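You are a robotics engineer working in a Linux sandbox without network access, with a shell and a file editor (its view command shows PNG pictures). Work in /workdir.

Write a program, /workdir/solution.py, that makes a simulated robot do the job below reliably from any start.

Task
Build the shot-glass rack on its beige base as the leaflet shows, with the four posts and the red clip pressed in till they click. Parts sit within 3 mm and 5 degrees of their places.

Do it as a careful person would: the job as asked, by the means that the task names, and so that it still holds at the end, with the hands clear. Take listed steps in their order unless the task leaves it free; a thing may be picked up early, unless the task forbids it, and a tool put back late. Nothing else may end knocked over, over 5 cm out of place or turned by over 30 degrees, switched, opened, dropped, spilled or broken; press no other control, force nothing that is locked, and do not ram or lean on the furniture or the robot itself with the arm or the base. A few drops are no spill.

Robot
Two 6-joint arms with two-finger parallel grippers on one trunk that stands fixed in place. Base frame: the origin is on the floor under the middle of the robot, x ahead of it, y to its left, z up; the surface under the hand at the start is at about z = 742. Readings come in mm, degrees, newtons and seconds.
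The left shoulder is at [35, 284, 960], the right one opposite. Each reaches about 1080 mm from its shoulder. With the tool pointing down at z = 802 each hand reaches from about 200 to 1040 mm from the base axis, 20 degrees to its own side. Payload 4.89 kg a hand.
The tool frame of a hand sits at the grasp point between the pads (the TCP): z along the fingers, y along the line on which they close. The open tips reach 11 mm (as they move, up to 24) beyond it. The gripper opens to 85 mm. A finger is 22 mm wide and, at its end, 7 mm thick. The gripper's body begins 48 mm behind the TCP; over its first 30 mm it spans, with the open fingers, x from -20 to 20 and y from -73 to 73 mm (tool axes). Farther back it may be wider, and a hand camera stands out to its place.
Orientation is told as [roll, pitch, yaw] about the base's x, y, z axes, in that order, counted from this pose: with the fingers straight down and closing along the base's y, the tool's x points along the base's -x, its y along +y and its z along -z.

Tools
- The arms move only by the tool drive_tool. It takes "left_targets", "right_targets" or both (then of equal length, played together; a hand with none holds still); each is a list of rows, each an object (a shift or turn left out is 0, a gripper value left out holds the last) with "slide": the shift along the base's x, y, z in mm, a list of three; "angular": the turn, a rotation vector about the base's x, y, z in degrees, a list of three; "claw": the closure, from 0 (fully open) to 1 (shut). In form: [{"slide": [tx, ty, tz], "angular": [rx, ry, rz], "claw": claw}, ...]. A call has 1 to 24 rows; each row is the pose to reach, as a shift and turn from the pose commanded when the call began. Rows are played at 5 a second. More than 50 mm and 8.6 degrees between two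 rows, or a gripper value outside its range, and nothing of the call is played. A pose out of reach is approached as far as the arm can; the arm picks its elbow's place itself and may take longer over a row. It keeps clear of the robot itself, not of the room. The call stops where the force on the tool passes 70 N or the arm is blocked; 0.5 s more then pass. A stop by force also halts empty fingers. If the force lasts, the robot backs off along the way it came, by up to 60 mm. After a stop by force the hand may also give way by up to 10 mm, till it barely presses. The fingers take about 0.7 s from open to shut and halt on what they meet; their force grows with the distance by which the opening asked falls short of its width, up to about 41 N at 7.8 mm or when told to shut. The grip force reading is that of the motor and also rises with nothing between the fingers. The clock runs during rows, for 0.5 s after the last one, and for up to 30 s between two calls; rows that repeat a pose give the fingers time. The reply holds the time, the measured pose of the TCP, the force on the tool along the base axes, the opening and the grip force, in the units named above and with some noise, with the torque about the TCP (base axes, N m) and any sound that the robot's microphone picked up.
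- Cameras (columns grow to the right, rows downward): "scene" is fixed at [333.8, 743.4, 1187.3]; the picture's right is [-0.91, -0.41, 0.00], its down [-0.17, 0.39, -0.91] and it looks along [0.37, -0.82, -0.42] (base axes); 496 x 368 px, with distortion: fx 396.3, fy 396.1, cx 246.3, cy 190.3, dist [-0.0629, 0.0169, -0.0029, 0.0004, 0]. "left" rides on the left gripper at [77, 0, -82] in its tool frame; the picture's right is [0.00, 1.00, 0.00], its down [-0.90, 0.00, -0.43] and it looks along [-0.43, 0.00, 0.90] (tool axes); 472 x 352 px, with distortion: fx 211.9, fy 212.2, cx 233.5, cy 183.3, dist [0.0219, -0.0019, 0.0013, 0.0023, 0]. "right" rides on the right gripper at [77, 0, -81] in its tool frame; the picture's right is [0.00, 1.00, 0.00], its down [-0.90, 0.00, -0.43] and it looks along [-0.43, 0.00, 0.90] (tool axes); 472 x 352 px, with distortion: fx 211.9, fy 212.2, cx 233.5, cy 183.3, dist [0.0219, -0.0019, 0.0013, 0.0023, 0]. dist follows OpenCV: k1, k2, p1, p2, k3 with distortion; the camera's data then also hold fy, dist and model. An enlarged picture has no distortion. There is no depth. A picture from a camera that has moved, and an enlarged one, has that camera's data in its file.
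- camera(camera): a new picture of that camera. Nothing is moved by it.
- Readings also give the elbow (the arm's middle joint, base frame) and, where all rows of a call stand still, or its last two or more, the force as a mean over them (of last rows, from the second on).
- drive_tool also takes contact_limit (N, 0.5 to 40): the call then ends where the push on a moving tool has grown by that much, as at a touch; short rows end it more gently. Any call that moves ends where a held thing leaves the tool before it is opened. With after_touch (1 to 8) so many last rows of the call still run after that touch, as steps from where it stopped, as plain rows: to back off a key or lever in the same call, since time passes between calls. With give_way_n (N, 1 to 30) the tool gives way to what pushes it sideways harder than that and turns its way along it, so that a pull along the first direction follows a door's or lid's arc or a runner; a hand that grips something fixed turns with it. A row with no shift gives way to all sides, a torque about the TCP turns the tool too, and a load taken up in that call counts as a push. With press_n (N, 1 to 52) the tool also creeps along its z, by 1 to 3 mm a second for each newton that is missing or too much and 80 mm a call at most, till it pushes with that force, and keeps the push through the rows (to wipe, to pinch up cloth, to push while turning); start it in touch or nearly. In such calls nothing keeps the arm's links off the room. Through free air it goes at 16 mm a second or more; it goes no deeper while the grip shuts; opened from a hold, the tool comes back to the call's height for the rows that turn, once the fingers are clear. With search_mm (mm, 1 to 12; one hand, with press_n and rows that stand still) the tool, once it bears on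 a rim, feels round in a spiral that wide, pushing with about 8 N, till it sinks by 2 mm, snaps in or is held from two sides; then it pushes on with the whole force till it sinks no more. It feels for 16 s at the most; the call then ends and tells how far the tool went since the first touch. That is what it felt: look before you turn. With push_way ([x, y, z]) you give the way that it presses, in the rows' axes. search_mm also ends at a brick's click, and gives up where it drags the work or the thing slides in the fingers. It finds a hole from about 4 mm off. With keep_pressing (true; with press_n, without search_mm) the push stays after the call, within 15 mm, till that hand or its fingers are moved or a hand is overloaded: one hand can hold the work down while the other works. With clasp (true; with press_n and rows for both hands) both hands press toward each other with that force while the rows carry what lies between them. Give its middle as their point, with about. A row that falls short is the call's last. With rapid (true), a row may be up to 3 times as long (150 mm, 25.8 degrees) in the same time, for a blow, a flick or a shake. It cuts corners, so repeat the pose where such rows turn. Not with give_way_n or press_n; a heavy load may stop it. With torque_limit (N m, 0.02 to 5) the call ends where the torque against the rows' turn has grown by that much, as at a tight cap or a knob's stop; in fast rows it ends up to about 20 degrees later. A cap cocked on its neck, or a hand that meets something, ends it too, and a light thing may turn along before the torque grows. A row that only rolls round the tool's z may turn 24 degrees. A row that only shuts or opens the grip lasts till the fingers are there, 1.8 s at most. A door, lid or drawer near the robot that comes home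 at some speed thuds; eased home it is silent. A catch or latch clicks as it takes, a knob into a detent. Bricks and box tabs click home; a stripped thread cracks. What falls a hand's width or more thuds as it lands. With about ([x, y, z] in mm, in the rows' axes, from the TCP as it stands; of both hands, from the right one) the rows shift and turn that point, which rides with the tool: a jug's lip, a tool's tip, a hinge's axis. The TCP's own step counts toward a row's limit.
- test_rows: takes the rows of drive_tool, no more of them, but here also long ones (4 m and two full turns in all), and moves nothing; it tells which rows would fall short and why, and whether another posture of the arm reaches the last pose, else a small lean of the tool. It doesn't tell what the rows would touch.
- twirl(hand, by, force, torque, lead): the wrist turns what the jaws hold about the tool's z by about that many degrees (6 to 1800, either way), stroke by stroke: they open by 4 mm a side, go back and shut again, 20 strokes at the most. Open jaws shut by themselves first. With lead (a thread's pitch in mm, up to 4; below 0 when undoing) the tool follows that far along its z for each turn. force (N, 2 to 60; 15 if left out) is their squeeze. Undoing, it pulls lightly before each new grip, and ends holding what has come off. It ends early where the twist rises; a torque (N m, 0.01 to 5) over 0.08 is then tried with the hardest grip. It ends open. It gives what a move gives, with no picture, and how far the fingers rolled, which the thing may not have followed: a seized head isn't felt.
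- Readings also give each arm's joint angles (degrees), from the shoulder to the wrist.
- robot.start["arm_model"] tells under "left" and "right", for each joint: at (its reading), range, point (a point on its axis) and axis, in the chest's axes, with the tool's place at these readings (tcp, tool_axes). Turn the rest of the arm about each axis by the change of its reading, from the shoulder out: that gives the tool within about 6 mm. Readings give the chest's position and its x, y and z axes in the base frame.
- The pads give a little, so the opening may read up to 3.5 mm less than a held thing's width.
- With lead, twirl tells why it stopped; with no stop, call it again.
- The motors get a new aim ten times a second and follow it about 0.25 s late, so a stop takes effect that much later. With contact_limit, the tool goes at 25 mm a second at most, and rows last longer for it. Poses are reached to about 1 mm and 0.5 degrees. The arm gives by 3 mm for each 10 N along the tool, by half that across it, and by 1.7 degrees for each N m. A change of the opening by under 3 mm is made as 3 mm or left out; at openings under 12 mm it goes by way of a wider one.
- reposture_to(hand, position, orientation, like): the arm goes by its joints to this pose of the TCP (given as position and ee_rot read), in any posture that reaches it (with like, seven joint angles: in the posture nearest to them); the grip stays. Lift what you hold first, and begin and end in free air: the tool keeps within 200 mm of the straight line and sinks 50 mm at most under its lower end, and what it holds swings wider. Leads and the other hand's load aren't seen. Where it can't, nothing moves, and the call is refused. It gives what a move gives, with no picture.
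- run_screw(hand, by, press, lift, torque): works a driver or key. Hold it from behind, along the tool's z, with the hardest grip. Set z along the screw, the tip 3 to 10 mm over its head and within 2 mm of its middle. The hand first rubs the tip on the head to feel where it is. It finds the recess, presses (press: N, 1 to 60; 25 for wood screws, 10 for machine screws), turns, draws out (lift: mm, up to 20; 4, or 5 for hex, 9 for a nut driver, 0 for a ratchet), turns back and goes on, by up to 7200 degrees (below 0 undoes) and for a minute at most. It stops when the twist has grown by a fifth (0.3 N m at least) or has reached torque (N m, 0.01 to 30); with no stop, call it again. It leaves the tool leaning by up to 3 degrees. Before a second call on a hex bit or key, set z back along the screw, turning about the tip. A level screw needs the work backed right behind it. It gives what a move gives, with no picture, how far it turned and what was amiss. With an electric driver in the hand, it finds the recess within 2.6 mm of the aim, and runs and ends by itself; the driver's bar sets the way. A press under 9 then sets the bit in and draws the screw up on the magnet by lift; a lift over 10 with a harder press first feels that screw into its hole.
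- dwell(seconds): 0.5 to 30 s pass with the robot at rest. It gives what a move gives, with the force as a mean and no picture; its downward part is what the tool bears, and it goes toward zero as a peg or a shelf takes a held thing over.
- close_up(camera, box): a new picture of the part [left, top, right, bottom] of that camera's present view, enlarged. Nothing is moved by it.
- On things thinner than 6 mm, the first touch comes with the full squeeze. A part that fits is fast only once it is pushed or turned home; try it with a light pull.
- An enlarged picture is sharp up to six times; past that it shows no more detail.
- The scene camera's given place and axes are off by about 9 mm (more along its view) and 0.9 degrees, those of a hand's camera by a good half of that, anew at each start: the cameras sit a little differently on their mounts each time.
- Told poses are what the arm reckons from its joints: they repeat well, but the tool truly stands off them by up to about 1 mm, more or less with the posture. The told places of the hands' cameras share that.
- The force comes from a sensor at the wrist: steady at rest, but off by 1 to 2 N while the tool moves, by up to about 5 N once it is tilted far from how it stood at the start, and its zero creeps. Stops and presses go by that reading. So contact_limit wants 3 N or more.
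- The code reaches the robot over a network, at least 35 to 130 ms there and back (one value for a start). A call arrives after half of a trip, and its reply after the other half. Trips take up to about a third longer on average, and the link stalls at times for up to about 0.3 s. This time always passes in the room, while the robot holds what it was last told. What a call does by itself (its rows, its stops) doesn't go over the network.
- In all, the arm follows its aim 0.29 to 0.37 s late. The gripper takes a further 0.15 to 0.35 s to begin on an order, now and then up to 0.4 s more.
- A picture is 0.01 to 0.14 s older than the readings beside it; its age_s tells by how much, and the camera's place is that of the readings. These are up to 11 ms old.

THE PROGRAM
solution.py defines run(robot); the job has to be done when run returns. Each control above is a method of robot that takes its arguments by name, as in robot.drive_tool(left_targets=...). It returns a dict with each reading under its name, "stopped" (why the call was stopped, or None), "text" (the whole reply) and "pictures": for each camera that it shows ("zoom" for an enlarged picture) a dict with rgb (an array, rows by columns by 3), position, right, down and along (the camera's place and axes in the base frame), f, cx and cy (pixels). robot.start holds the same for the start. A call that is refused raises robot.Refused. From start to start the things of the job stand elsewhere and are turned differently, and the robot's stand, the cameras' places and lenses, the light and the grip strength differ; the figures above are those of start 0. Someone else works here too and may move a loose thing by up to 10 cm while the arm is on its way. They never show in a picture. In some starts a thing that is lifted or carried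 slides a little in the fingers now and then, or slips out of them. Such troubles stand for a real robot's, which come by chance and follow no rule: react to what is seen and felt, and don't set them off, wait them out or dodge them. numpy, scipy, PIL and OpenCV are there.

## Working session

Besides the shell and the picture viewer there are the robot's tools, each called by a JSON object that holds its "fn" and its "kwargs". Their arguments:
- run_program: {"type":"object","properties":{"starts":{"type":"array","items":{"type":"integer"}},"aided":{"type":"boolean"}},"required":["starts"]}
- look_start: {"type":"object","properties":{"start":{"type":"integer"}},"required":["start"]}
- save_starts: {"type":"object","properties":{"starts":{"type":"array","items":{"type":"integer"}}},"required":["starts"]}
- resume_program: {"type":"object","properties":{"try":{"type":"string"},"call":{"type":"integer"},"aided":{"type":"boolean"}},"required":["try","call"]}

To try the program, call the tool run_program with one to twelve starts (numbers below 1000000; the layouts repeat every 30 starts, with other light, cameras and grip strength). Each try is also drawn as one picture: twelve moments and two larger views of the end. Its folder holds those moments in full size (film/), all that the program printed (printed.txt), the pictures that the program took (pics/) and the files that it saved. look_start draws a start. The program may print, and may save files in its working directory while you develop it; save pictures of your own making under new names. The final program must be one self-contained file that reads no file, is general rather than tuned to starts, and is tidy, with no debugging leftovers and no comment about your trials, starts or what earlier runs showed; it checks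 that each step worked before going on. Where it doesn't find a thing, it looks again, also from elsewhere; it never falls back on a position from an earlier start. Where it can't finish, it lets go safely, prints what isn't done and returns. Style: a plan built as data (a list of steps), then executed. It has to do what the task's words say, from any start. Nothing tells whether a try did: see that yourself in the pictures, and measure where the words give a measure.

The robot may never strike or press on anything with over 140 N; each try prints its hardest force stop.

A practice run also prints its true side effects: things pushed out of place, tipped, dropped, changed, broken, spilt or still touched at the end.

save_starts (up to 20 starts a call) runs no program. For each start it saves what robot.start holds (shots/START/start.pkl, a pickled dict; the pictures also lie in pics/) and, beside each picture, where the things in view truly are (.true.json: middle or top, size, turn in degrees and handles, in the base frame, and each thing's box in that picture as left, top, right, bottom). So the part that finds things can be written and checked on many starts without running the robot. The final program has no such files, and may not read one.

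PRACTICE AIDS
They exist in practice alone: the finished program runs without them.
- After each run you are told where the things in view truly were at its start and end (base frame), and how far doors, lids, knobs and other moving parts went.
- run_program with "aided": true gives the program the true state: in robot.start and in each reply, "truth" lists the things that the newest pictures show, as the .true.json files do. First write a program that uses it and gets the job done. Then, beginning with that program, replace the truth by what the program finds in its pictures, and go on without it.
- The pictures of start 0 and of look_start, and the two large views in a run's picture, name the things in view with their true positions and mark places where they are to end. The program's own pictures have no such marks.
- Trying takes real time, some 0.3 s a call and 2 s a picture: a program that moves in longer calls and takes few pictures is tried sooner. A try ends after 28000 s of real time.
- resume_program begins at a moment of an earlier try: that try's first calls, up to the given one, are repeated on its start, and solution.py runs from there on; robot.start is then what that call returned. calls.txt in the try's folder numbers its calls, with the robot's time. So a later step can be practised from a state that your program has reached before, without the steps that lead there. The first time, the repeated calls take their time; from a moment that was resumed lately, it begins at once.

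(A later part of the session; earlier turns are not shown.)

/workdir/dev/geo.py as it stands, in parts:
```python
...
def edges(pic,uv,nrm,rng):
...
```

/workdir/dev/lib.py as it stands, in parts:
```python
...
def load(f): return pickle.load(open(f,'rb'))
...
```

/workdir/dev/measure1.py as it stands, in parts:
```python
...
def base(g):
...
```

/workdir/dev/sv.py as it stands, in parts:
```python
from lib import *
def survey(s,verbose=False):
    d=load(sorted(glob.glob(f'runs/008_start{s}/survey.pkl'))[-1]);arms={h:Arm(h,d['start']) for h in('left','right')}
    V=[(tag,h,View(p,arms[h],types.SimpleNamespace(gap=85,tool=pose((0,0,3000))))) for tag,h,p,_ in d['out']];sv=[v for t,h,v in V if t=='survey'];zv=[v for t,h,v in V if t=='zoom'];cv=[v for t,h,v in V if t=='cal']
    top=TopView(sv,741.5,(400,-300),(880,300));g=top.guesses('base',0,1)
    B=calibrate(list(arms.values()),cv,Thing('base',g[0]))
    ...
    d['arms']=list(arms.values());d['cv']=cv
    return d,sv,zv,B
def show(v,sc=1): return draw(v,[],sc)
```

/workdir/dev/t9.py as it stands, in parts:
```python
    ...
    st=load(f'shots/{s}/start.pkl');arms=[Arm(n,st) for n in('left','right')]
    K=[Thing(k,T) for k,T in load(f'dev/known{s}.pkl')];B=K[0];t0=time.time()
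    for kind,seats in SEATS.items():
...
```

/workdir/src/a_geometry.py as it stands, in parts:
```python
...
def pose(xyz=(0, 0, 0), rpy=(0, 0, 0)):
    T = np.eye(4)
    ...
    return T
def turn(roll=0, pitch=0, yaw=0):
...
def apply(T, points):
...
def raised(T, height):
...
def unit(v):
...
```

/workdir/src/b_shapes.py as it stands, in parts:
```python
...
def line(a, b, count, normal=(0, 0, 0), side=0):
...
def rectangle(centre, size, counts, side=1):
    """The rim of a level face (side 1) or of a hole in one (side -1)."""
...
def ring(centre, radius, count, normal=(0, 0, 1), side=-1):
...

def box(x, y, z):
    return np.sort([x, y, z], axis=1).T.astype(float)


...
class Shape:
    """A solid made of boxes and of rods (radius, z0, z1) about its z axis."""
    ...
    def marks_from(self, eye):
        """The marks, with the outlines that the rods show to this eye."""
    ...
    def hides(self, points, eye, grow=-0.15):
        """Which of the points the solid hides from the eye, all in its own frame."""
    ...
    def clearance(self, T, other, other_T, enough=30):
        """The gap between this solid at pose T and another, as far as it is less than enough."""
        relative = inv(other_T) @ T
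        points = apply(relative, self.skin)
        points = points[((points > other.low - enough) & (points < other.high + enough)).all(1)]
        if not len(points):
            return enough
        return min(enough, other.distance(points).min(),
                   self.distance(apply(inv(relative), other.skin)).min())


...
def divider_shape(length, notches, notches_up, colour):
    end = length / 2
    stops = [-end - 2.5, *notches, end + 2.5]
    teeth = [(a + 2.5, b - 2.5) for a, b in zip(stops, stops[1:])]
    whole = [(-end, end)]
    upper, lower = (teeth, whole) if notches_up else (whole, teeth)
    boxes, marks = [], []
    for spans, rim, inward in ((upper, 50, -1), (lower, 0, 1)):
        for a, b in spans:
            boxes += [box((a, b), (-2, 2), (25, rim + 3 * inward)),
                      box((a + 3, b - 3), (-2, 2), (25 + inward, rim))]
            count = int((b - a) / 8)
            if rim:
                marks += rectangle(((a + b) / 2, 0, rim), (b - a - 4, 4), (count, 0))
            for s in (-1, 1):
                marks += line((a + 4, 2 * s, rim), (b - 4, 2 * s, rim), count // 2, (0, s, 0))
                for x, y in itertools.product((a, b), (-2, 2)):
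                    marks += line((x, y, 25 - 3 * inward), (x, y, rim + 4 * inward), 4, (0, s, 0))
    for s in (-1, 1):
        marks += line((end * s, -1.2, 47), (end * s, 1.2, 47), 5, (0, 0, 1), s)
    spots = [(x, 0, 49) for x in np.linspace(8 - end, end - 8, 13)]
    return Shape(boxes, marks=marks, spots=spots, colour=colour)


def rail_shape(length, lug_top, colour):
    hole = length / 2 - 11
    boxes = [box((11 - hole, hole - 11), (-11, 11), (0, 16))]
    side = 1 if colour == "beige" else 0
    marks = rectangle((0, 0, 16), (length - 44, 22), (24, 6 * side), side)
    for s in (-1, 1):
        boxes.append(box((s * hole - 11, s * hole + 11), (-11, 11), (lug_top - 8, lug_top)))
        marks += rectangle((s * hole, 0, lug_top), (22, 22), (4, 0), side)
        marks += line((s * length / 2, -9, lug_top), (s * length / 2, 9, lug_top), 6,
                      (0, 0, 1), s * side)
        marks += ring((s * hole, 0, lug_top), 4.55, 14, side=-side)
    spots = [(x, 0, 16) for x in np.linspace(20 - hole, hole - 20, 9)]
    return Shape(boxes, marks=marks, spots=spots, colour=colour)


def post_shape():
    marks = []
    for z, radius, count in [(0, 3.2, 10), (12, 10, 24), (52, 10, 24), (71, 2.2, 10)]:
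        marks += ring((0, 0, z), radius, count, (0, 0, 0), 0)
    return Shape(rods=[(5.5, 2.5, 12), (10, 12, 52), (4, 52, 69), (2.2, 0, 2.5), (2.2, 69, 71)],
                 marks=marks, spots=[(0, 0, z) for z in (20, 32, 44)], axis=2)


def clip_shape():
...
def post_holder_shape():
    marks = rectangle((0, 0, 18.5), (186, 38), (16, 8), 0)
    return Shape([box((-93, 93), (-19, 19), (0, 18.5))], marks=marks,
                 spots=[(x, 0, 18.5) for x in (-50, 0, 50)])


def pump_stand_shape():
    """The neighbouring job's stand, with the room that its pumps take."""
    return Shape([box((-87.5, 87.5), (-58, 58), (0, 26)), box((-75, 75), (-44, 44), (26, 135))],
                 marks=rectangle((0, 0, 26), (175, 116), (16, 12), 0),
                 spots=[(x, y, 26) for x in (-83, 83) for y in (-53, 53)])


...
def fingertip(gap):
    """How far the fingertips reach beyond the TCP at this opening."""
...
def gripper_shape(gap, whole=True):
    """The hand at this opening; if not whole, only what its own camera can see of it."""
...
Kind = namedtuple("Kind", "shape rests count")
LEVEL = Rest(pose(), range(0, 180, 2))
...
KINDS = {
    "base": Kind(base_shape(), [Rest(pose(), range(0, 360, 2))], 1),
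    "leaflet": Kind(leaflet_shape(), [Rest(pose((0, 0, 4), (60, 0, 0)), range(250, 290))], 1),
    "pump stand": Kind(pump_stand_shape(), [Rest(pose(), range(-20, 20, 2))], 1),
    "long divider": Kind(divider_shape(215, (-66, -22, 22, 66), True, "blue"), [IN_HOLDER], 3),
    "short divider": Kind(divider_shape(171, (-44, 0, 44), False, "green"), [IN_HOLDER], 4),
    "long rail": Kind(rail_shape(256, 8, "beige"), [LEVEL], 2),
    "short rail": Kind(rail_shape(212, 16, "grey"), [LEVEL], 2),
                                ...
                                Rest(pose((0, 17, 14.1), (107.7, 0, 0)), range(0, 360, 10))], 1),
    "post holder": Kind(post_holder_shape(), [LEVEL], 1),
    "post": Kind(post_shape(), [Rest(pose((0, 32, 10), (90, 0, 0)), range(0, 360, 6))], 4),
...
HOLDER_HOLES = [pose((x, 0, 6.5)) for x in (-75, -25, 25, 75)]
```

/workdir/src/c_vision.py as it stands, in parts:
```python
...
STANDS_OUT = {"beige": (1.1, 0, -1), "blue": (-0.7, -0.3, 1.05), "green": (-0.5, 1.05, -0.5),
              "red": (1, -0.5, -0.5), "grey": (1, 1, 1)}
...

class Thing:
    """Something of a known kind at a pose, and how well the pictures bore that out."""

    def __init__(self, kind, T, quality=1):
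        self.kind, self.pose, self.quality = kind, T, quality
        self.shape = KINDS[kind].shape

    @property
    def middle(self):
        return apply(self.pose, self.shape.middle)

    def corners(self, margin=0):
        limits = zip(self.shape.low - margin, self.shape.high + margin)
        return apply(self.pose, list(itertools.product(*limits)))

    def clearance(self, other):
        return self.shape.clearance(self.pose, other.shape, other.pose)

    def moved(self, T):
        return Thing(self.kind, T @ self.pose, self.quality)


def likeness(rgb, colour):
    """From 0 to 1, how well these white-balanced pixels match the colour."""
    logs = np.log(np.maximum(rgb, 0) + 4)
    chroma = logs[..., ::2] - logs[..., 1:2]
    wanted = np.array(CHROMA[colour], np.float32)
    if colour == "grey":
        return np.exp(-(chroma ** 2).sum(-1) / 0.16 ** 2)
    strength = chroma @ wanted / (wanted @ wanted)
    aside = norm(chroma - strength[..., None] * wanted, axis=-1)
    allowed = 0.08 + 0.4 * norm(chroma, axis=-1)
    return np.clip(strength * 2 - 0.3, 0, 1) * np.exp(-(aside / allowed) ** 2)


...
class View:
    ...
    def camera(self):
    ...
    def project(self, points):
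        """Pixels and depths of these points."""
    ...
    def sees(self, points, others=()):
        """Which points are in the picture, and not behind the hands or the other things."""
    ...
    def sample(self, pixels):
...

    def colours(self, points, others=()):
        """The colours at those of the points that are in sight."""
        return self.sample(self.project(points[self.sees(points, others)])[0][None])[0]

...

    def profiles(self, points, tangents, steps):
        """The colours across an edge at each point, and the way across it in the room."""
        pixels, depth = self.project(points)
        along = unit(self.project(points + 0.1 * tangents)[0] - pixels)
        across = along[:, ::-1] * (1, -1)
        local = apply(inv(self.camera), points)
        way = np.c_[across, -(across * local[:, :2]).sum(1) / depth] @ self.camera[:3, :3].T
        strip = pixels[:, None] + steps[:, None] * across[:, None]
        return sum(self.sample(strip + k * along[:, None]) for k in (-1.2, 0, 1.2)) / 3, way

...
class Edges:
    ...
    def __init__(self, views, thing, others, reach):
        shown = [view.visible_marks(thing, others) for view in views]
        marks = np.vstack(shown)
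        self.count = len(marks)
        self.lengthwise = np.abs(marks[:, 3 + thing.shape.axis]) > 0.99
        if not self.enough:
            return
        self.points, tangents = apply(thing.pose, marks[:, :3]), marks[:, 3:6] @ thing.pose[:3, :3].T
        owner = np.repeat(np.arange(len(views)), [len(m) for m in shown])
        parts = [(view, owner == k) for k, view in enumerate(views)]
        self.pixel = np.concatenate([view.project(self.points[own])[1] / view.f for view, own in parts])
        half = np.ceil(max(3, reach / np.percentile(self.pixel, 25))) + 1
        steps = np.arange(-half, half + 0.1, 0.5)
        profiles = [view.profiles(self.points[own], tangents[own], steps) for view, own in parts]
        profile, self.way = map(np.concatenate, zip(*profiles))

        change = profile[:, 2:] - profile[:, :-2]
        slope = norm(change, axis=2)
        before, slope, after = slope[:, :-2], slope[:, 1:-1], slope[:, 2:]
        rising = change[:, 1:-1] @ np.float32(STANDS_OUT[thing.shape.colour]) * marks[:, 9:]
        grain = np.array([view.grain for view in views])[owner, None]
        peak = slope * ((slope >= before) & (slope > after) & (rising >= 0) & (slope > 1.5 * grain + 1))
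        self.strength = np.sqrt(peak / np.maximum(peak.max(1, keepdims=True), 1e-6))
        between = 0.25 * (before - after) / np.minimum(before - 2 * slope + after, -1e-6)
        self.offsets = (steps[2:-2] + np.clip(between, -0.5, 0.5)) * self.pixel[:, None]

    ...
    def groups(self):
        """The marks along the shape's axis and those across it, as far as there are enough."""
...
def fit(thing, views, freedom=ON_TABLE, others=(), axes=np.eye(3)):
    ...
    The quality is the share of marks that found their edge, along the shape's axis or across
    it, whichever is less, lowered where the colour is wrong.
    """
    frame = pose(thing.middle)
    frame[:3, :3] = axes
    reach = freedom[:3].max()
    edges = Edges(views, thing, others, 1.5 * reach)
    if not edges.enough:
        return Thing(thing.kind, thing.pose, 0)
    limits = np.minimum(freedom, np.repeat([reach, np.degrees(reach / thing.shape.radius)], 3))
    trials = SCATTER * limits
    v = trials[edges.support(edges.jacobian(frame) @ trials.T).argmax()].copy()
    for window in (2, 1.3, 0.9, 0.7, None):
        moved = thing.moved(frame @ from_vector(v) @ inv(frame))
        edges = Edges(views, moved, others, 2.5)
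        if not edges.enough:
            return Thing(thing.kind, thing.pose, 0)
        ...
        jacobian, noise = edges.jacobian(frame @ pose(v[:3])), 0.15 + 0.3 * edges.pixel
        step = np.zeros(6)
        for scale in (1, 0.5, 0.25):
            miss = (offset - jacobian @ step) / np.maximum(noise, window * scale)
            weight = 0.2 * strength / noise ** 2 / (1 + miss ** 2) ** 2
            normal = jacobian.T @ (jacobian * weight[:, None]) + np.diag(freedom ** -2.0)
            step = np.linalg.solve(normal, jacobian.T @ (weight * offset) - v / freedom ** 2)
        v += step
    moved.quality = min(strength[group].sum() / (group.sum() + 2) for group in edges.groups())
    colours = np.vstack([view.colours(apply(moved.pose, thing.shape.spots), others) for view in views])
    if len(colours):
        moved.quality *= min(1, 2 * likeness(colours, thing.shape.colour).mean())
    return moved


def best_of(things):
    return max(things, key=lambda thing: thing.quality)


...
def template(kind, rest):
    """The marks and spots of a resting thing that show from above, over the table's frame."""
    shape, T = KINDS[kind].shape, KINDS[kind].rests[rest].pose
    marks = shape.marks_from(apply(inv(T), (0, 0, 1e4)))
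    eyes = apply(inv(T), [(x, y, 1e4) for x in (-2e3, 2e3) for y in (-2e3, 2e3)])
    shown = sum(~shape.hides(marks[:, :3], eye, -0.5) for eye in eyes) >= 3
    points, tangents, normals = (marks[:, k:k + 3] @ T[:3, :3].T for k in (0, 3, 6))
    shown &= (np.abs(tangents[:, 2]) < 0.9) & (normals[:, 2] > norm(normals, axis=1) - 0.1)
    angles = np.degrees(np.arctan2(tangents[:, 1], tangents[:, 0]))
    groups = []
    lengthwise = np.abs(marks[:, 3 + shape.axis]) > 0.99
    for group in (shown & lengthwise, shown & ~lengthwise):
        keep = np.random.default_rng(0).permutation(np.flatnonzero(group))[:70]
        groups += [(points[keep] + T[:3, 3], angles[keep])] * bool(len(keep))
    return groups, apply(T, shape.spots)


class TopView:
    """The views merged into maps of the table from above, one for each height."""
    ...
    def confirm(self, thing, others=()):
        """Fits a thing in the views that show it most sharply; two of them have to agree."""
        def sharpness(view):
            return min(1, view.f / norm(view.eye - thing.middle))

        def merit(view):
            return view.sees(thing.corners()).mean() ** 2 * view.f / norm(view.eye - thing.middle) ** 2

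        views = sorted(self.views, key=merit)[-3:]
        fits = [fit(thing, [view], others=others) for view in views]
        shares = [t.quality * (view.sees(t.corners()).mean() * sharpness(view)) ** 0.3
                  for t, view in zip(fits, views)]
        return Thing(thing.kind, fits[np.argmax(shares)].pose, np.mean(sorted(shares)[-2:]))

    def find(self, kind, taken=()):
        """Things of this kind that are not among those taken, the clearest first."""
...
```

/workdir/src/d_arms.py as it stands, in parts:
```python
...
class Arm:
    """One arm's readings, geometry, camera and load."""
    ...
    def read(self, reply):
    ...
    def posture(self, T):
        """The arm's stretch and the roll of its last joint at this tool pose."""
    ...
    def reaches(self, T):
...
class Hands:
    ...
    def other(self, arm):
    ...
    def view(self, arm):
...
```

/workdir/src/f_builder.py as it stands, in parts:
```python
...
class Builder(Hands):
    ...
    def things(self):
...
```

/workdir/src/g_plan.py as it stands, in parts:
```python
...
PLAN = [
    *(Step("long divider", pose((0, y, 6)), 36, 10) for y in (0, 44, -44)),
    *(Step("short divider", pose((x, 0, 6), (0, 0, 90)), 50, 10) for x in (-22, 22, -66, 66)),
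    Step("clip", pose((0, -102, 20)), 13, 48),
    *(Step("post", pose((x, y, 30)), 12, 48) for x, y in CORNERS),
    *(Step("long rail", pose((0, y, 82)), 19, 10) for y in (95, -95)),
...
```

View /tmp/a.png

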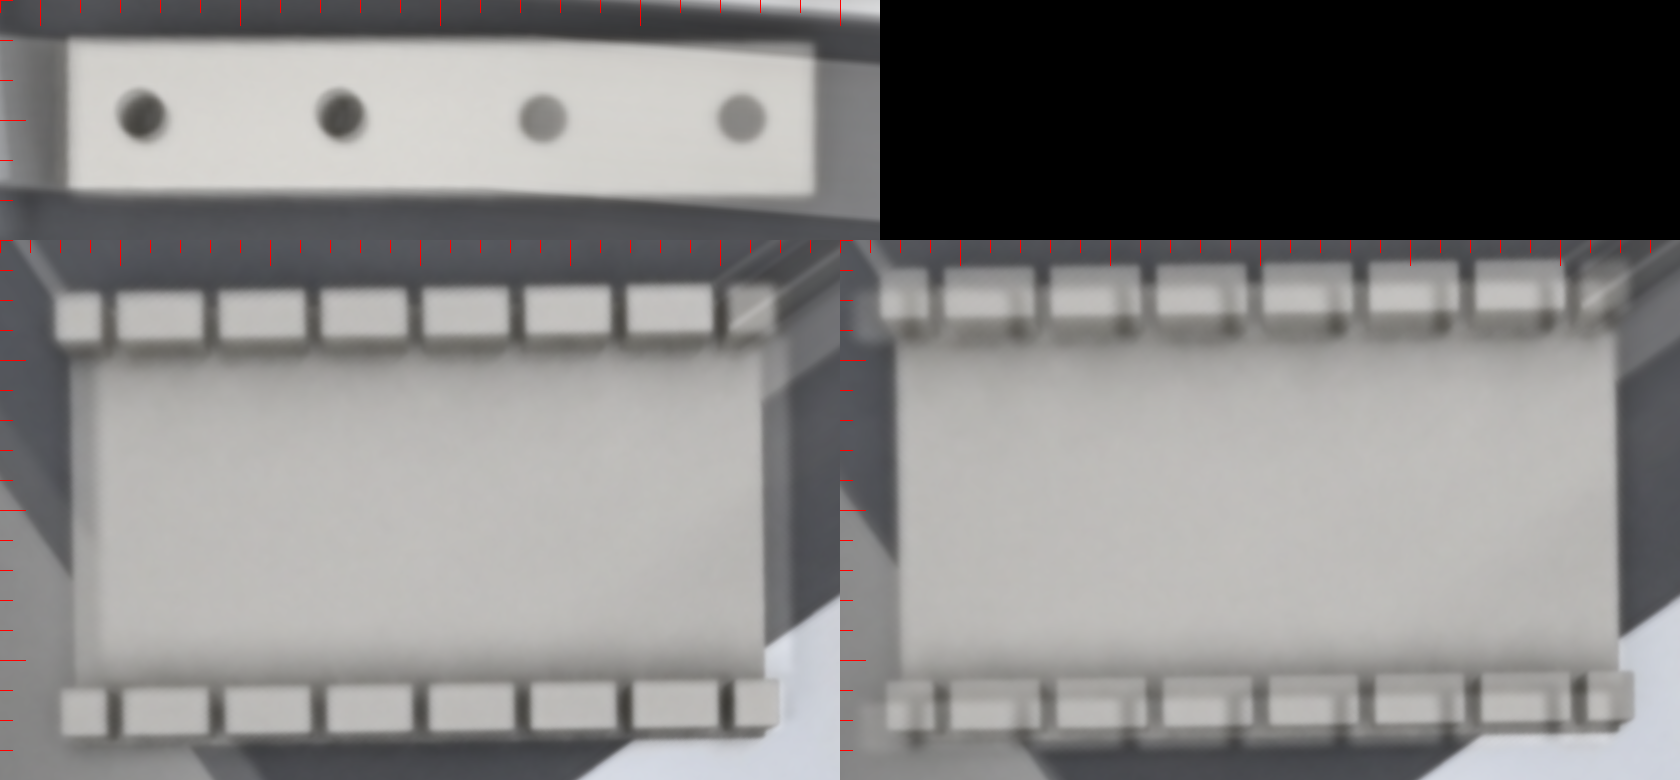

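```bash
cd /workdir
python - <<'E'
p='src/b_shapes.py'; s=open(p).read()
s=s.replace('''def box(x, y, z):''','''def carried(T, marks):
    """The marks, moved by T."""
    marks = np.array(marks)
    marks[:, :9] = (marks[:, :9].reshape(-1, 3, 3) @ T[:3, :3].T).reshape(-1, 9)
    marks[:, :3] += T[:3, 3]
    return marks


def box(x, y, z):''')
s=s.replace("spots = [(x, 0, 49) for x in np.linspace(8 - end, end - 8, 13)]","spots = [(x, 0, 47) for a, b in teeth for x in (a + 6, b - 6)]")
a=s.index('def rail_shape'); b=s.index('def post_shape')
s=s[:a]+'''def rail_shape(length, lug_top, colour):
    hole, side = length / 2 - 11, int(colour != "grey")
    boxes = [box((11 - hole, hole - 11), (-11, 11), (0, 16))]
    marks = []
    for T, top in ((pose(), lug_top), (pose((0, 0, 16), (180, 0, 0)), 24 - lug_top)):
        face = rectangle((0, 0, 16), (length - 44, 22), (24, 6 * (top < 16)), side)
        for s in (-1, 1):
            face += rectangle((s * hole, 0, top), (22, 22), (4, 0), side)
            face += line((s * length / 2, -9, top), (s * length / 2, 9, top), 6, (0, 0, 1), s * side)
            face += ring((s * hole, 0, top), 4.55, 14, side=-side)
        marks.extend(carried(T, face))
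    for s in (-1, 1):
        boxes.append(box((s * hole - 11, s * hole + 11), (-11, 11), (lug_top - 8, lug_top)))
        for z in (0, 16):
            marks += line((15 - hole, 11 * s, z), (hole - 15, 11 * s, z), 8, (0, s, 0))
        for x, z in ((length / 2, lug_top), (hole - 11, 24 - lug_top)):
            for end in (-x, x):
                marks += line((end, 11 * s, z - 7), (end, 11 * s, z - 1), 3, (0, s, 0))
    spots = [(x, 0, 15) for x in np.linspace(20 - hole, hole - 20, 9)]
    return Shape(boxes, marks=marks, spots=spots, colour=colour)


'''+s[b:]
s=s.replace('''    marks = rectangle((0, 0, 18.5), (186, 38), (16, 8), 0)
''','''    marks = rectangle((0, 0, 18.5), (186, 38), (16, 8), 1)
''')
s=s.replace('''def pump_stand_shape''','''def divider_holder_shape():
    boxes, marks = [box((-74, 74), (-119.5, 119.5), (0, 5))], []
    for x in (-66, 66):
        boxes.append(box((x - 8, x + 8), (-119.5, 119.5), (5, 20)))
        for y in range(-85, 86, 34):
            marks += rectangle((x, y, 20), (16, 29), (1, 3))
        for y in (-112, 112):
            marks += rectangle((x, y, 20), (16, 15), (3, 2))
    for y in (-119.5, 119.5):
        marks += line((-55, y, 5), (55, y, 5), 6, (0, 0, 1))
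    spots = [(x, y, 20) for x in (-66, 66) for y in range(-85, 86, 34)]
    return Shape(boxes, marks=marks, spots=spots)


def pump_stand_shape''')
s=s.replace('''    "long rail": Kind''','''    "divider holder": Kind(divider_holder_shape(), [LEVEL], 1),
    "long rail": Kind''')
open(p,'w').write(s)

p='src/c_vision.py'; s=open(p).read()
a=s.index('class Thing'); b=s.index('def likeness')
s=s[:a]+'''class Thing:
    """Something of a known kind at a pose, and how well the pictures bore that out.

    Its riders are the things that are fixed to it, with poses in its own frame.
    """

    def __init__(self, kind, T, quality=1, riders=()):
        self.kind, self.pose, self.quality, self.riders = kind, T, quality, riders
        self.shape = KINDS[kind].shape

    @property
    def middle(self):
        return apply(self.pose, self.shape.middle)

    @property
    def pieces(self):
        return [self] + [rider.moved(self.pose) for rider in self.riders]

    def corners(self, margin=0):
        limits = zip(self.shape.low - margin, self.shape.high + margin)
        return apply(self.pose, list(itertools.product(*limits)))

    def clearance(self, other):
        return self.shape.clearance(self.pose, other.shape, other.pose)

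    def moved(self, T):
        return Thing(self.kind, T @ self.pose, self.quality, self.riders)

    def rated(self, quality):
        return Thing(self.kind, self.pose, quality, self.riders)


'''+s[b:]
a=s.index('    def colours(self'); b=s.index('    def profiles')
s=s[:a]+'''    def colour_match(self, thing, others):
        """How well each of the thing's spots has its colour; NaN for those out of sight."""
        spots = apply(thing.pose, thing.shape.spots)
        match = likeness(self.sample(self.project(spots)[0][None])[0], thing.shape.colour)
        return np.where(self.sees(spots, [*others, *thing.pieces[1:]]), match, np.nan)

    def visible_marks(self, thing, others):
        """Rows of point, tangent and the change of colour that is expected across the edge."""
        pieces, rows = thing.pieces, []
        for piece in pieces:
            eye = apply(inv(piece.pose), self.eye)
            marks = piece.shape.marks_from(eye)
            sight = unit(eye - marks[:, :3])
            facing = (marks[:, 6:9] * sight).sum(1) > 0.3 * norm(marks[:, 6:9], axis=1) - 1e-6
            facing &= np.abs((marks[:, 3:6] * sight).sum(1)) < 0.93
            marks = marks[facing]
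            marks = carried(piece.pose, marks[~piece.shape.hides(marks[:, :3], eye)])
            marks = marks[self.sees(marks[:, :3], [*others, *(p for p in pieces if p is not piece)])]
            rows.append(np.c_[marks[:, :6], marks[:, 9:] * STANDS_OUT[piece.shape.colour]])
        return np.vstack(rows)

'''+s[b:]
s=s.replace('''        self.lengthwise = np.abs(marks[:, 3 + thing.shape.axis]) > 0.99
        if not self.enough:
            return
        self.points, tangents = apply(thing.pose, marks[:, :3]), marks[:, 3:6] @ thing.pose[:3, :3].T
''','''        self.points, tangents, expected = np.split(marks, 3, axis=1)
        self.lengthwise = np.abs(tangents @ thing.pose[:3, thing.shape.axis]) > 0.99
        if not self.enough:
            return
''').replace("rising = change[:, 1:-1] @ np.float32(STANDS_OUT[thing.shape.colour]) * marks[:, 9:]","rising = (change[:, 1:-1] * expected[:, None]).sum(2)")
s=s.replace("return Thing(thing.kind, thing.pose, 0)","return thing.rated(0)")
a=s.index('    moved.quality = min('); b=s.index('def best_of')
s=s[:a]+'''    quality = min(strength[group].sum() / (group.sum() + 2) for group in edges.groups())
    match = np.array([view.colour_match(moved, others) for view in views])
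    match = np.sort(np.nanmean(match[:, ~np.isnan(match).all(0)], axis=0))
    worst = match[:1 + len(match) // 6]
    return moved.rated(quality * min(1, 0.1 + 2.5 * worst.mean()) if len(worst) else quality)


'''+s[b:]
s=s.replace("return Thing(thing.kind, fits[np.argmax(shares)].pose, np.mean(sorted(shares)[-2:]))","return fits[np.argmax(shares)].rated(np.mean(sorted(shares)[-2:]))")
s=s.replace('''    points, tangents, normals = (marks[:, k:k + 3] @ T[:3, :3].T for k in (0, 3, 6))
''','''    points, tangents, normals = np.split(carried(T, marks)[:, :9], 3, axis=1)
''').replace("(points[keep] + T[:3, 3], angles[keep])","(points[keep], angles[keep])")
open(p,'w').write(s)
E
cat > dev/t4.py <<'E'
from sv import *
from multiprocessing import Pool
def one(s):
    t0=time.time();d,sv,zv,B=survey(s);out=[]
    top=TopView(sv+zv,B.pose[2,3],(400,-560),(980,600));known=[B];line=[]
    for k,K in list(KINDS.items())[1:]:
        f=top.find(k,[t for t in known if k!='divider holder' or 'divider' not in t.kind]);known+=[t for t in f[:K.count] if t.quality>.52 or k!='post']
        line.append(k[:7]+' '+' '.join('%.0f'%(100*t.quality) for t in f[:K.count])+'|'+' '.join('%.0f'%(100*t.quality) for t in f[K.count:K.count+1]))
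        if k=='post':
            H=[t for t in known if t.kind=='post holder'][0]
            f=[top.confirm(Thing('post',H.pose@h)) for h in HOLDER_HOLES];line.append('st '+' '.join('%.0f'%(100*t.quality) for t in f));known+=[t for t in f if t.quality>.5]
    out.append(f'{s} {round(time.time()-t0)}s '+'; '.join(line))
    pickle.dump([(t.kind,t.pose) for t in known],open(f'dev/known{s}.pkl','wb'))
    for t in d['truth']:
        e=min(norm(x.middle-t['centre']) for x in known)
        if e>3.5 and 'base' not in t['name']: out.append(f"   miss {t['name']} {t['centre']} {e:.1f}")
    return '\n'.join(out)
with Pool(2) as p: print('\n'.join(p.map(one,list(map(int,sys.argv[1:])))))
E
python dev/t4.py 0 1 2 3 4 5 6 7 8 9
```

```text
0 22s leaflet 39|19; pump st 74|36; long di 61 44 39|; short d 58 57 53 43|8; divider 41|; long ra 74 73|; short r 73 64|36; clip 53|40; post ho 62|28; post 61 38 36 35|34; st 73 25 83 76
1 21s leaflet 41|; pump st 63|17; long di 56 54 53|; short d 59 59 58 56|; divider 35|; long ra 65 64|; short r 73 53|37; clip 54|31; post ho 74|36; post 85 79 69 41|35; st 80 2 16 18
2 21s leaflet 42|18; pump st 23|13; long di 67 65 64|; short d 69 68 64 63|; divider 39|; long ra 64 59|; short r 66 34|22; clip 64|15; post ho 82|50; post 72 65 64 35|33; st 26 24 20 21
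   miss short rail [682.0, 469.0, 749.0] 75.1
   miss corner post [788.0, 291.0, 751.0] 85.0
3 21s leaflet 46|27; pump st 62|42; long di 71 68 64|; short d 77 71 66 63|; divider 37|; long ra 67 60|; short r 68 64|25; clip 59|38; post ho 74|35; post 71 64 43 41|36; st 33 85 82 31
4 22s leaflet 41|; pump st 58|48; long di 60 55 50|; short d 69 66 62 61|; divider 15|13; long ra 62|; short r 36 35|27; clip 54|42; post ho 75|32; post 77 65 37 37|36; st 25 76 75 27
   miss short rail [653.0, 318.0, 749.0] 51.3
   miss long rail [682.0, 382.0, 749.0] 19.3
   miss short rail [705.0, 435.0, 749.0] 76.8
5 22s leaflet 40|18; pump st 78|37; long di 61 58 50|; short d 57 56 55 51|; divider 28|; long ra 62 60|; short r 63 55|35; clip 73|38; post ho 74|26; post 65 61 47 36|35; st 27 74 81 22
   miss long divider [673.0, -343.0, 771.0] 4.3
6 22s leaflet 44|18; pump st 61|34; long di 74 61 59|; short d 76 76 76 74|; divider 27|; long ra 71 62|; short r 74 72|38; clip 57|35; post ho 69|26; post 75 63 44 39|36; st 82 14 82 27
7 21s leaflet 47|29; pump st 62|31; long di 78 69 58|; short d 76 76 72 62|; divider 27|; long ra 77 77|; short r 92 74|34; clip 53|36; post ho 75|40; post 84 77 73 38|37; st 29 74 20 25
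8 21s leaflet 42|20; pump st 56|20; long di 78 59 56|; short d 77 70 55 54|; divider 31|9; long ra 72 69|; short r 72 66|29; clip 66|39; post ho 72|17; post 83 73 35 35|35; st 35 23 81 81
9 21s leaflet 42|19; pump st 63|29; long di 77 70 69|; short d 85 71 62 58|; divider 30|; long ra 67 64|; short r 73 73|31; clip 60|35; post ho 74|40; post 65 64 61 41|41; st 81 22 23 17
```

```bash
cd /workdir && cat > src/e_grasps.py <<'E'
# ---------------------------------------------------------------- grasps

X, Y, Z = np.eye(3)
LOOK_BACK = 70
MEETING_POINT = (470, 0, 960)
PASSING_COST = 4


class Grasp:
    """A way to hold a part: the tool's pose in the part's frame.

    The pads close on the centre and their tips reach depth beyond it. Tilt leans the hand
    toward its camera.
    """

    def __init__(self, centre, pointing, camera_side, width, depth, tilt, cost, entries):
        self.frame = pose(centre)
        self.frame[:3, :3] = np.c_[camera_side, np.cross(pointing, camera_side), pointing]
        self.hand = turn(pitch=-tilt) @ pose((0, 0, depth - fingertip(width)))
        self.pose = self.frame @ self.hand
        self.width, self.opening, self.cost = width, width + entries[0].play, cost
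        self.entries = entries
        self.approaches = np.array([self.frame @ turn(roll=e.lean) @ pose((0, e.shift, 0)) @ self.hand
                                    for e in entries])


# How the open hand comes in: with this much play, shifted toward one finger and leaning about
# the part. The part centres and squares up as the jaws close.
Entry = namedtuple("Entry", "cost play shift lean")


def grasps(centre, pointing, camera_sides, width, depths, tilts, shift=0, lean=0, play=12, cost=0):
    """All combinations; the first depth is the best."""
    entries = sorted(Entry((play - gap) / 6 + abs(aside) / 4 + abs(angle) / 12, gap, aside, angle)
                     for gap in (play, 7) for angle in {0, -lean, lean}
                     for aside in {0, *(np.array([-1, -0.5, 0.5, 1]) * shift * (gap == play))})
    return [Grasp(centre, pointing, side, width, depth, tilt, cost + (depths[0] - depth) / 3, entries)
            for side, depth, tilt in itertools.product(camera_sides, depths, tilts)]


def rail_grasps(offset):
    return grasps((offset, 0, 9), -Z, [X], 22, (7, 4.5, 2), (0, 12, 24), 4, 10, 11)


DIVIDER_GRASPS = grasps((22, 0, 41), -Z, [X], 4, (9,), (0, 12, 24), 4, play=16)
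WIDE_TILTS = (0, -12, 12, -24, 24)
GRASPS = {
    "long divider": DIVIDER_GRASPS,
    "short divider": DIVIDER_GRASPS,
    "long rail": rail_grasps(30),
    "short rail": rail_grasps(10),
    "clip": [*grasps((0, 0, 31), -Z, [X], 6, (7, 4), (0, 15, 30), 3, play=10),
             *grasps((0, 0, 7), -Y, [Z, -Z], 36, (8, 5), (0, -18, 18, -36, 36), 4, 10)],
    "post": [*grasps((0, 0, 42), -Z, [X], 20, (10,), (0, 15, 30, 45), 4),
             *grasps((0, 0, 19), -X, [Z, -Z], 20, (8.5, 6, 4), WIDE_TILTS, 8, 10),
             *grasps((0, 0, -1), -X, [Z, -Z], 11, (7, 4), (0,), 4, 10, cost=4)],
}

# One hand's hold on a part at a place. The part's pose is turned as suits the grasp, and the
# tool's pose is given in the part's frame.
Hold = namedtuple("Hold", "cost arm grasp part tool opening")
# The part goes from the giver's to the taker's grasp at these two tool poses.
Passing = namedtuple("Passing", "cost giver taker giving taking offered taken")
Route = namedtuple("Route", "cost thing pick passings place")


def cheapest(options):
    return min(filter(None, options), key=lambda option: option.cost, default=None)


def symmetries(kind):
    return [turn(yaw=yaw) for yaw in range(0, 360, 30 if kind == "post" else 180)]


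def backed(tool, distance):
    return tool @ pose((0, 0, -distance))


def holds(arms, thing, picking):
    """The holds in which the hand points down well enough, cheapest first."""
    found = []
    for symmetry, grasp in itertools.product(symmetries(thing.kind), GRASPS[thing.kind]):
        part = thing.pose @ symmetry
        slants = np.degrees(np.arccos(np.clip(-grasp.approaches[:, :3, 2] @ part[2, :3], -1, 1)))
        for k in np.flatnonzero(slants[:None if picking else 1] < 47):
            entry = grasp.entries[k]
            cost = (slants[k] / 20) ** 2 + entry.cost + grasp.cost * picking
            found += [Hold(cost, arm, grasp, part, grasp.approaches[k], grasp.width + entry.play)
                      for arm in arms]
    return sorted(found, key=lambda hold: hold.cost)


def strain(arm, tool):
    """The cost of the arm's posture, with room to lift the hand."""
    if not (arm.reaches(tool) and arm.reaches(raised(tool, LOOK_BACK))):
        return np.inf
    stretch, roll = arm.posture(tool)
    return stretch / 800 + max(0, stretch - 770) / 30 + abs(roll) / 250


def tightness(hold, obstacles, table):
    """The cost of the open hand's nearness to other things."""
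    tool, hand = hold.part @ hold.tool, gripper_shape(hold.opening)
    if apply(tool, hand.skin)[:, 2].min() < table + 1.2:
        return np.inf
    room = min(hand.clearance(backed(tool, back), t.shape, t.pose, 8)
               for t in obstacles for back in (0, 25))
    return max(0, 5 - room) ** 2 / 5


@functools.cache
def passing(kind, giver, taker, giving, taking):
    """The cheapest way to pass a part on between these grasps, or None."""
    options = []
    for symmetry in symmetries(kind):
        offered, taken = giving.pose, symmetry @ taking.pose
        if abs(offered[:3, 1] @ taken[:3, 1]) > 0.1 or abs(offered[:3, 2] @ taken[:3, 2]) > 0.7:
            continue
        up = -unit(offered[:3, 2] + taken[:3, 2])
        left = unit(taken[:3, 2] - offered[:3, 2]) * giver.side
        part = pose(MEETING_POINT)
        part[:3, :3] = [np.cross(left, up), left, up]
        offered, taken = part @ offered, part @ taken
        if giver.reaches(offered) and taker.reaches(taken):
            room = gripper_shape(giving.width).clearance(offered, gripper_shape(taking.opening), taken)
            cost = PASSING_COST + max(0, 2 - room) ** 2 + abs(taker.posture(taken)[1]) / 250
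            if room > 0.5:
                options.append(Passing(cost, giver, taker, giving, taking, offered, taken))
    return cheapest(options)


class Planner:
    """Finds the ways to take a part to one seat, with one hand or by passing it on."""

    def __init__(self, arms, seat, base, loose, table):
        self.arms, self.kind, self.table = arms, seat.kind, table
        self.obstacles = base.pieces + loose
        self.places, self.known = {}, {}
        for hold in holds(arms, seat, picking=False):
            tool = hold.part @ hold.tool
            blindness = max(0, norm((apply(tool, (77, 0, 0)) - base.middle)[:2]) - 110) / 25
            cost = hold.cost + blindness + strain(hold.arm, tool)
            if cost < 30:
                hold = hold._replace(cost=cost + tightness(hold, self.obstacles, table))
                key = hold.arm, hold.grasp
                self.places[key] = cheapest([hold, self.places.get(key)])

    def onward(self, arm, grasp, passings_left=2):
        """The best route for a part that this arm holds with this grasp, or None."""
        key = arm, grasp, passings_left
        if key not in self.known:
            place = self.places.get((arm, grasp))
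            best = place and Route(place.cost, None, None, [], place)
            taker = self.arms[arm is self.arms[0]]
            for taking in GRASPS[self.kind] if passings_left else []:
                rest = taking.cost == 0 and self.onward(taker, taking, passings_left - 1)
                if rest and not (best and best.cost < rest.cost + PASSING_COST):
                    step = passing(self.kind, arm, taker, grasp, taking)
                    best = cheapest([best, step and rest._replace(
                        cost=rest.cost + step.cost, passings=[step, *rest.passings])])
            self.known[key] = best
        return self.known[key]

    def route(self, thing):
        """The best route for a thing from where it rests, or None."""
        obstacles = [t for t in self.obstacles if t is not thing]
        least = min((place.cost for place in self.places.values()), default=np.inf)
        best = Route(60, thing, None, [], None)
        for pick in holds(self.arms, thing, picking=True):
            limit = best.cost - least - PASSING_COST * ((pick.arm, pick.grasp) not in self.places)
            cost = pick.cost
            if cost < limit:
                cost += strain(pick.arm, pick.part @ pick.tool)
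            if cost < limit:
                cost += tightness(pick, obstacles, self.table)
            rest = cost < limit and self.onward(pick.arm, pick.grasp)
            if rest:
                best = cheapest([best, rest._replace(cost=cost + rest.cost, thing=thing, pick=pick)])
        return best if best.pick else None


E
cat > dev/t9.py <<'E'
from sv import *
from multiprocessing import Pool
def desc(r):
    if not r: return '--'
    sl=lambda h:np.degrees(np.arccos(np.clip(-(h.part@h.tool)[2,2],-1,1)))
    e=r.pick.grasp.entries[int(np.argmin([np.abs(a-r.pick.tool).sum()+abs(r.pick.grasp.width+e.play-r.pick.opening) for a,e in zip(r.pick.grasp.approaches,r.pick.grasp.entries)]))]
    return '%.1f:%s%.0f%s%s%.0f'%(r.cost,r.pick.arm.name[0].upper(),sl(r.pick),'>'*len(r.passings),r.place.arm.name[0].upper(),sl(r.place))+('(w%d p%d s%d l%d)'%(r.pick.grasp.width,*e[1:]) if e.cost or r.pick.grasp.cost else '')
def one(s):
    st=load(f'shots/{s}/start.pkl');arms=[Arm(n,st) for n in('left','right')]
    K=[Thing(k,T) for k,T in load(f'dev/known{s}.pkl')];B=K.pop(0);t0=time.time();line=[];B.riders=[]
    for step in PLAN:
        P=Planner(arms,Thing(step.kind,B.pose@step.seat),B,K,B.pose[2,3])
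        r=cheapest(P.route(t) for t in K if t.kind==step.kind)
        if not r or r.cost>3.5: line.append(step.kind[:7]+' '+desc(r))
        if r: K.remove(r.thing)
        B.riders.append(Thing(step.kind,step.seat))
    return f'{s} {time.time()-t0:.0f}s '+' '.join(line)
with Pool(2) as p: print('\n'.join(p.map(one,list(map(int,sys.argv[1:])))))
E
python - <<'E'
p='/workdir/src/b_shapes.py'; s=open(p).read()
s=s.replace('''        relative = inv(other_T) @ T
''','''        relative = inv(other_T) @ T
        if norm(apply(relative, self.middle) - other.middle) > self.radius + other.radius + enough:
            return enough
''')
open(p,'w').write(s)
E
python dev/t9.py 0 1 3 5 6 7 8 9
```

```text
0 3s clip 3.7:R0R0(w6 p10 s0 l0) post 6.2:L0>R0
1 5s clip 8.1:R0>L0 post 5.7:L0>R0 post 7.0:R0>L0(w20 p12 s4 l0) post 5.9:R0>L0
3 16s clip 3.5:L0L0(w6 p10 s0 l0) post 10.1:L0>R0(w11 p12 s0 l0) post 13.7:R0>L0(w20 p12 s-8 l0)
5 3s clip 8.7:R0>L0 post 6.1:L0>R0 post 6.4:R0>L0
6 11s clip 3.5:R0R0(w6 p10 s0 l0) post 6.0:R0>L0 post 15.1:L0>R0(w11 p12 s2 l0) short r 7.1:L10L0(w22 p11 s-4 l-10)
7 5s clip 8.2:R0>L0 post 5.7:R0>L0 post 6.0:L0>R0 post 6.1:R0>L0 long ra 4.6:L10L0(w22 p11 s0 l10)
8 4s clip 10.5:R10>L0(w36 p12 s0 l-10) post 5.9:L0>R0 post 6.0:R0>L0
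9 4s clip 8.2:R0>L0 post 5.8:L0>R0 post 5.8:R0>L0 post 5.8:R0>L0
```

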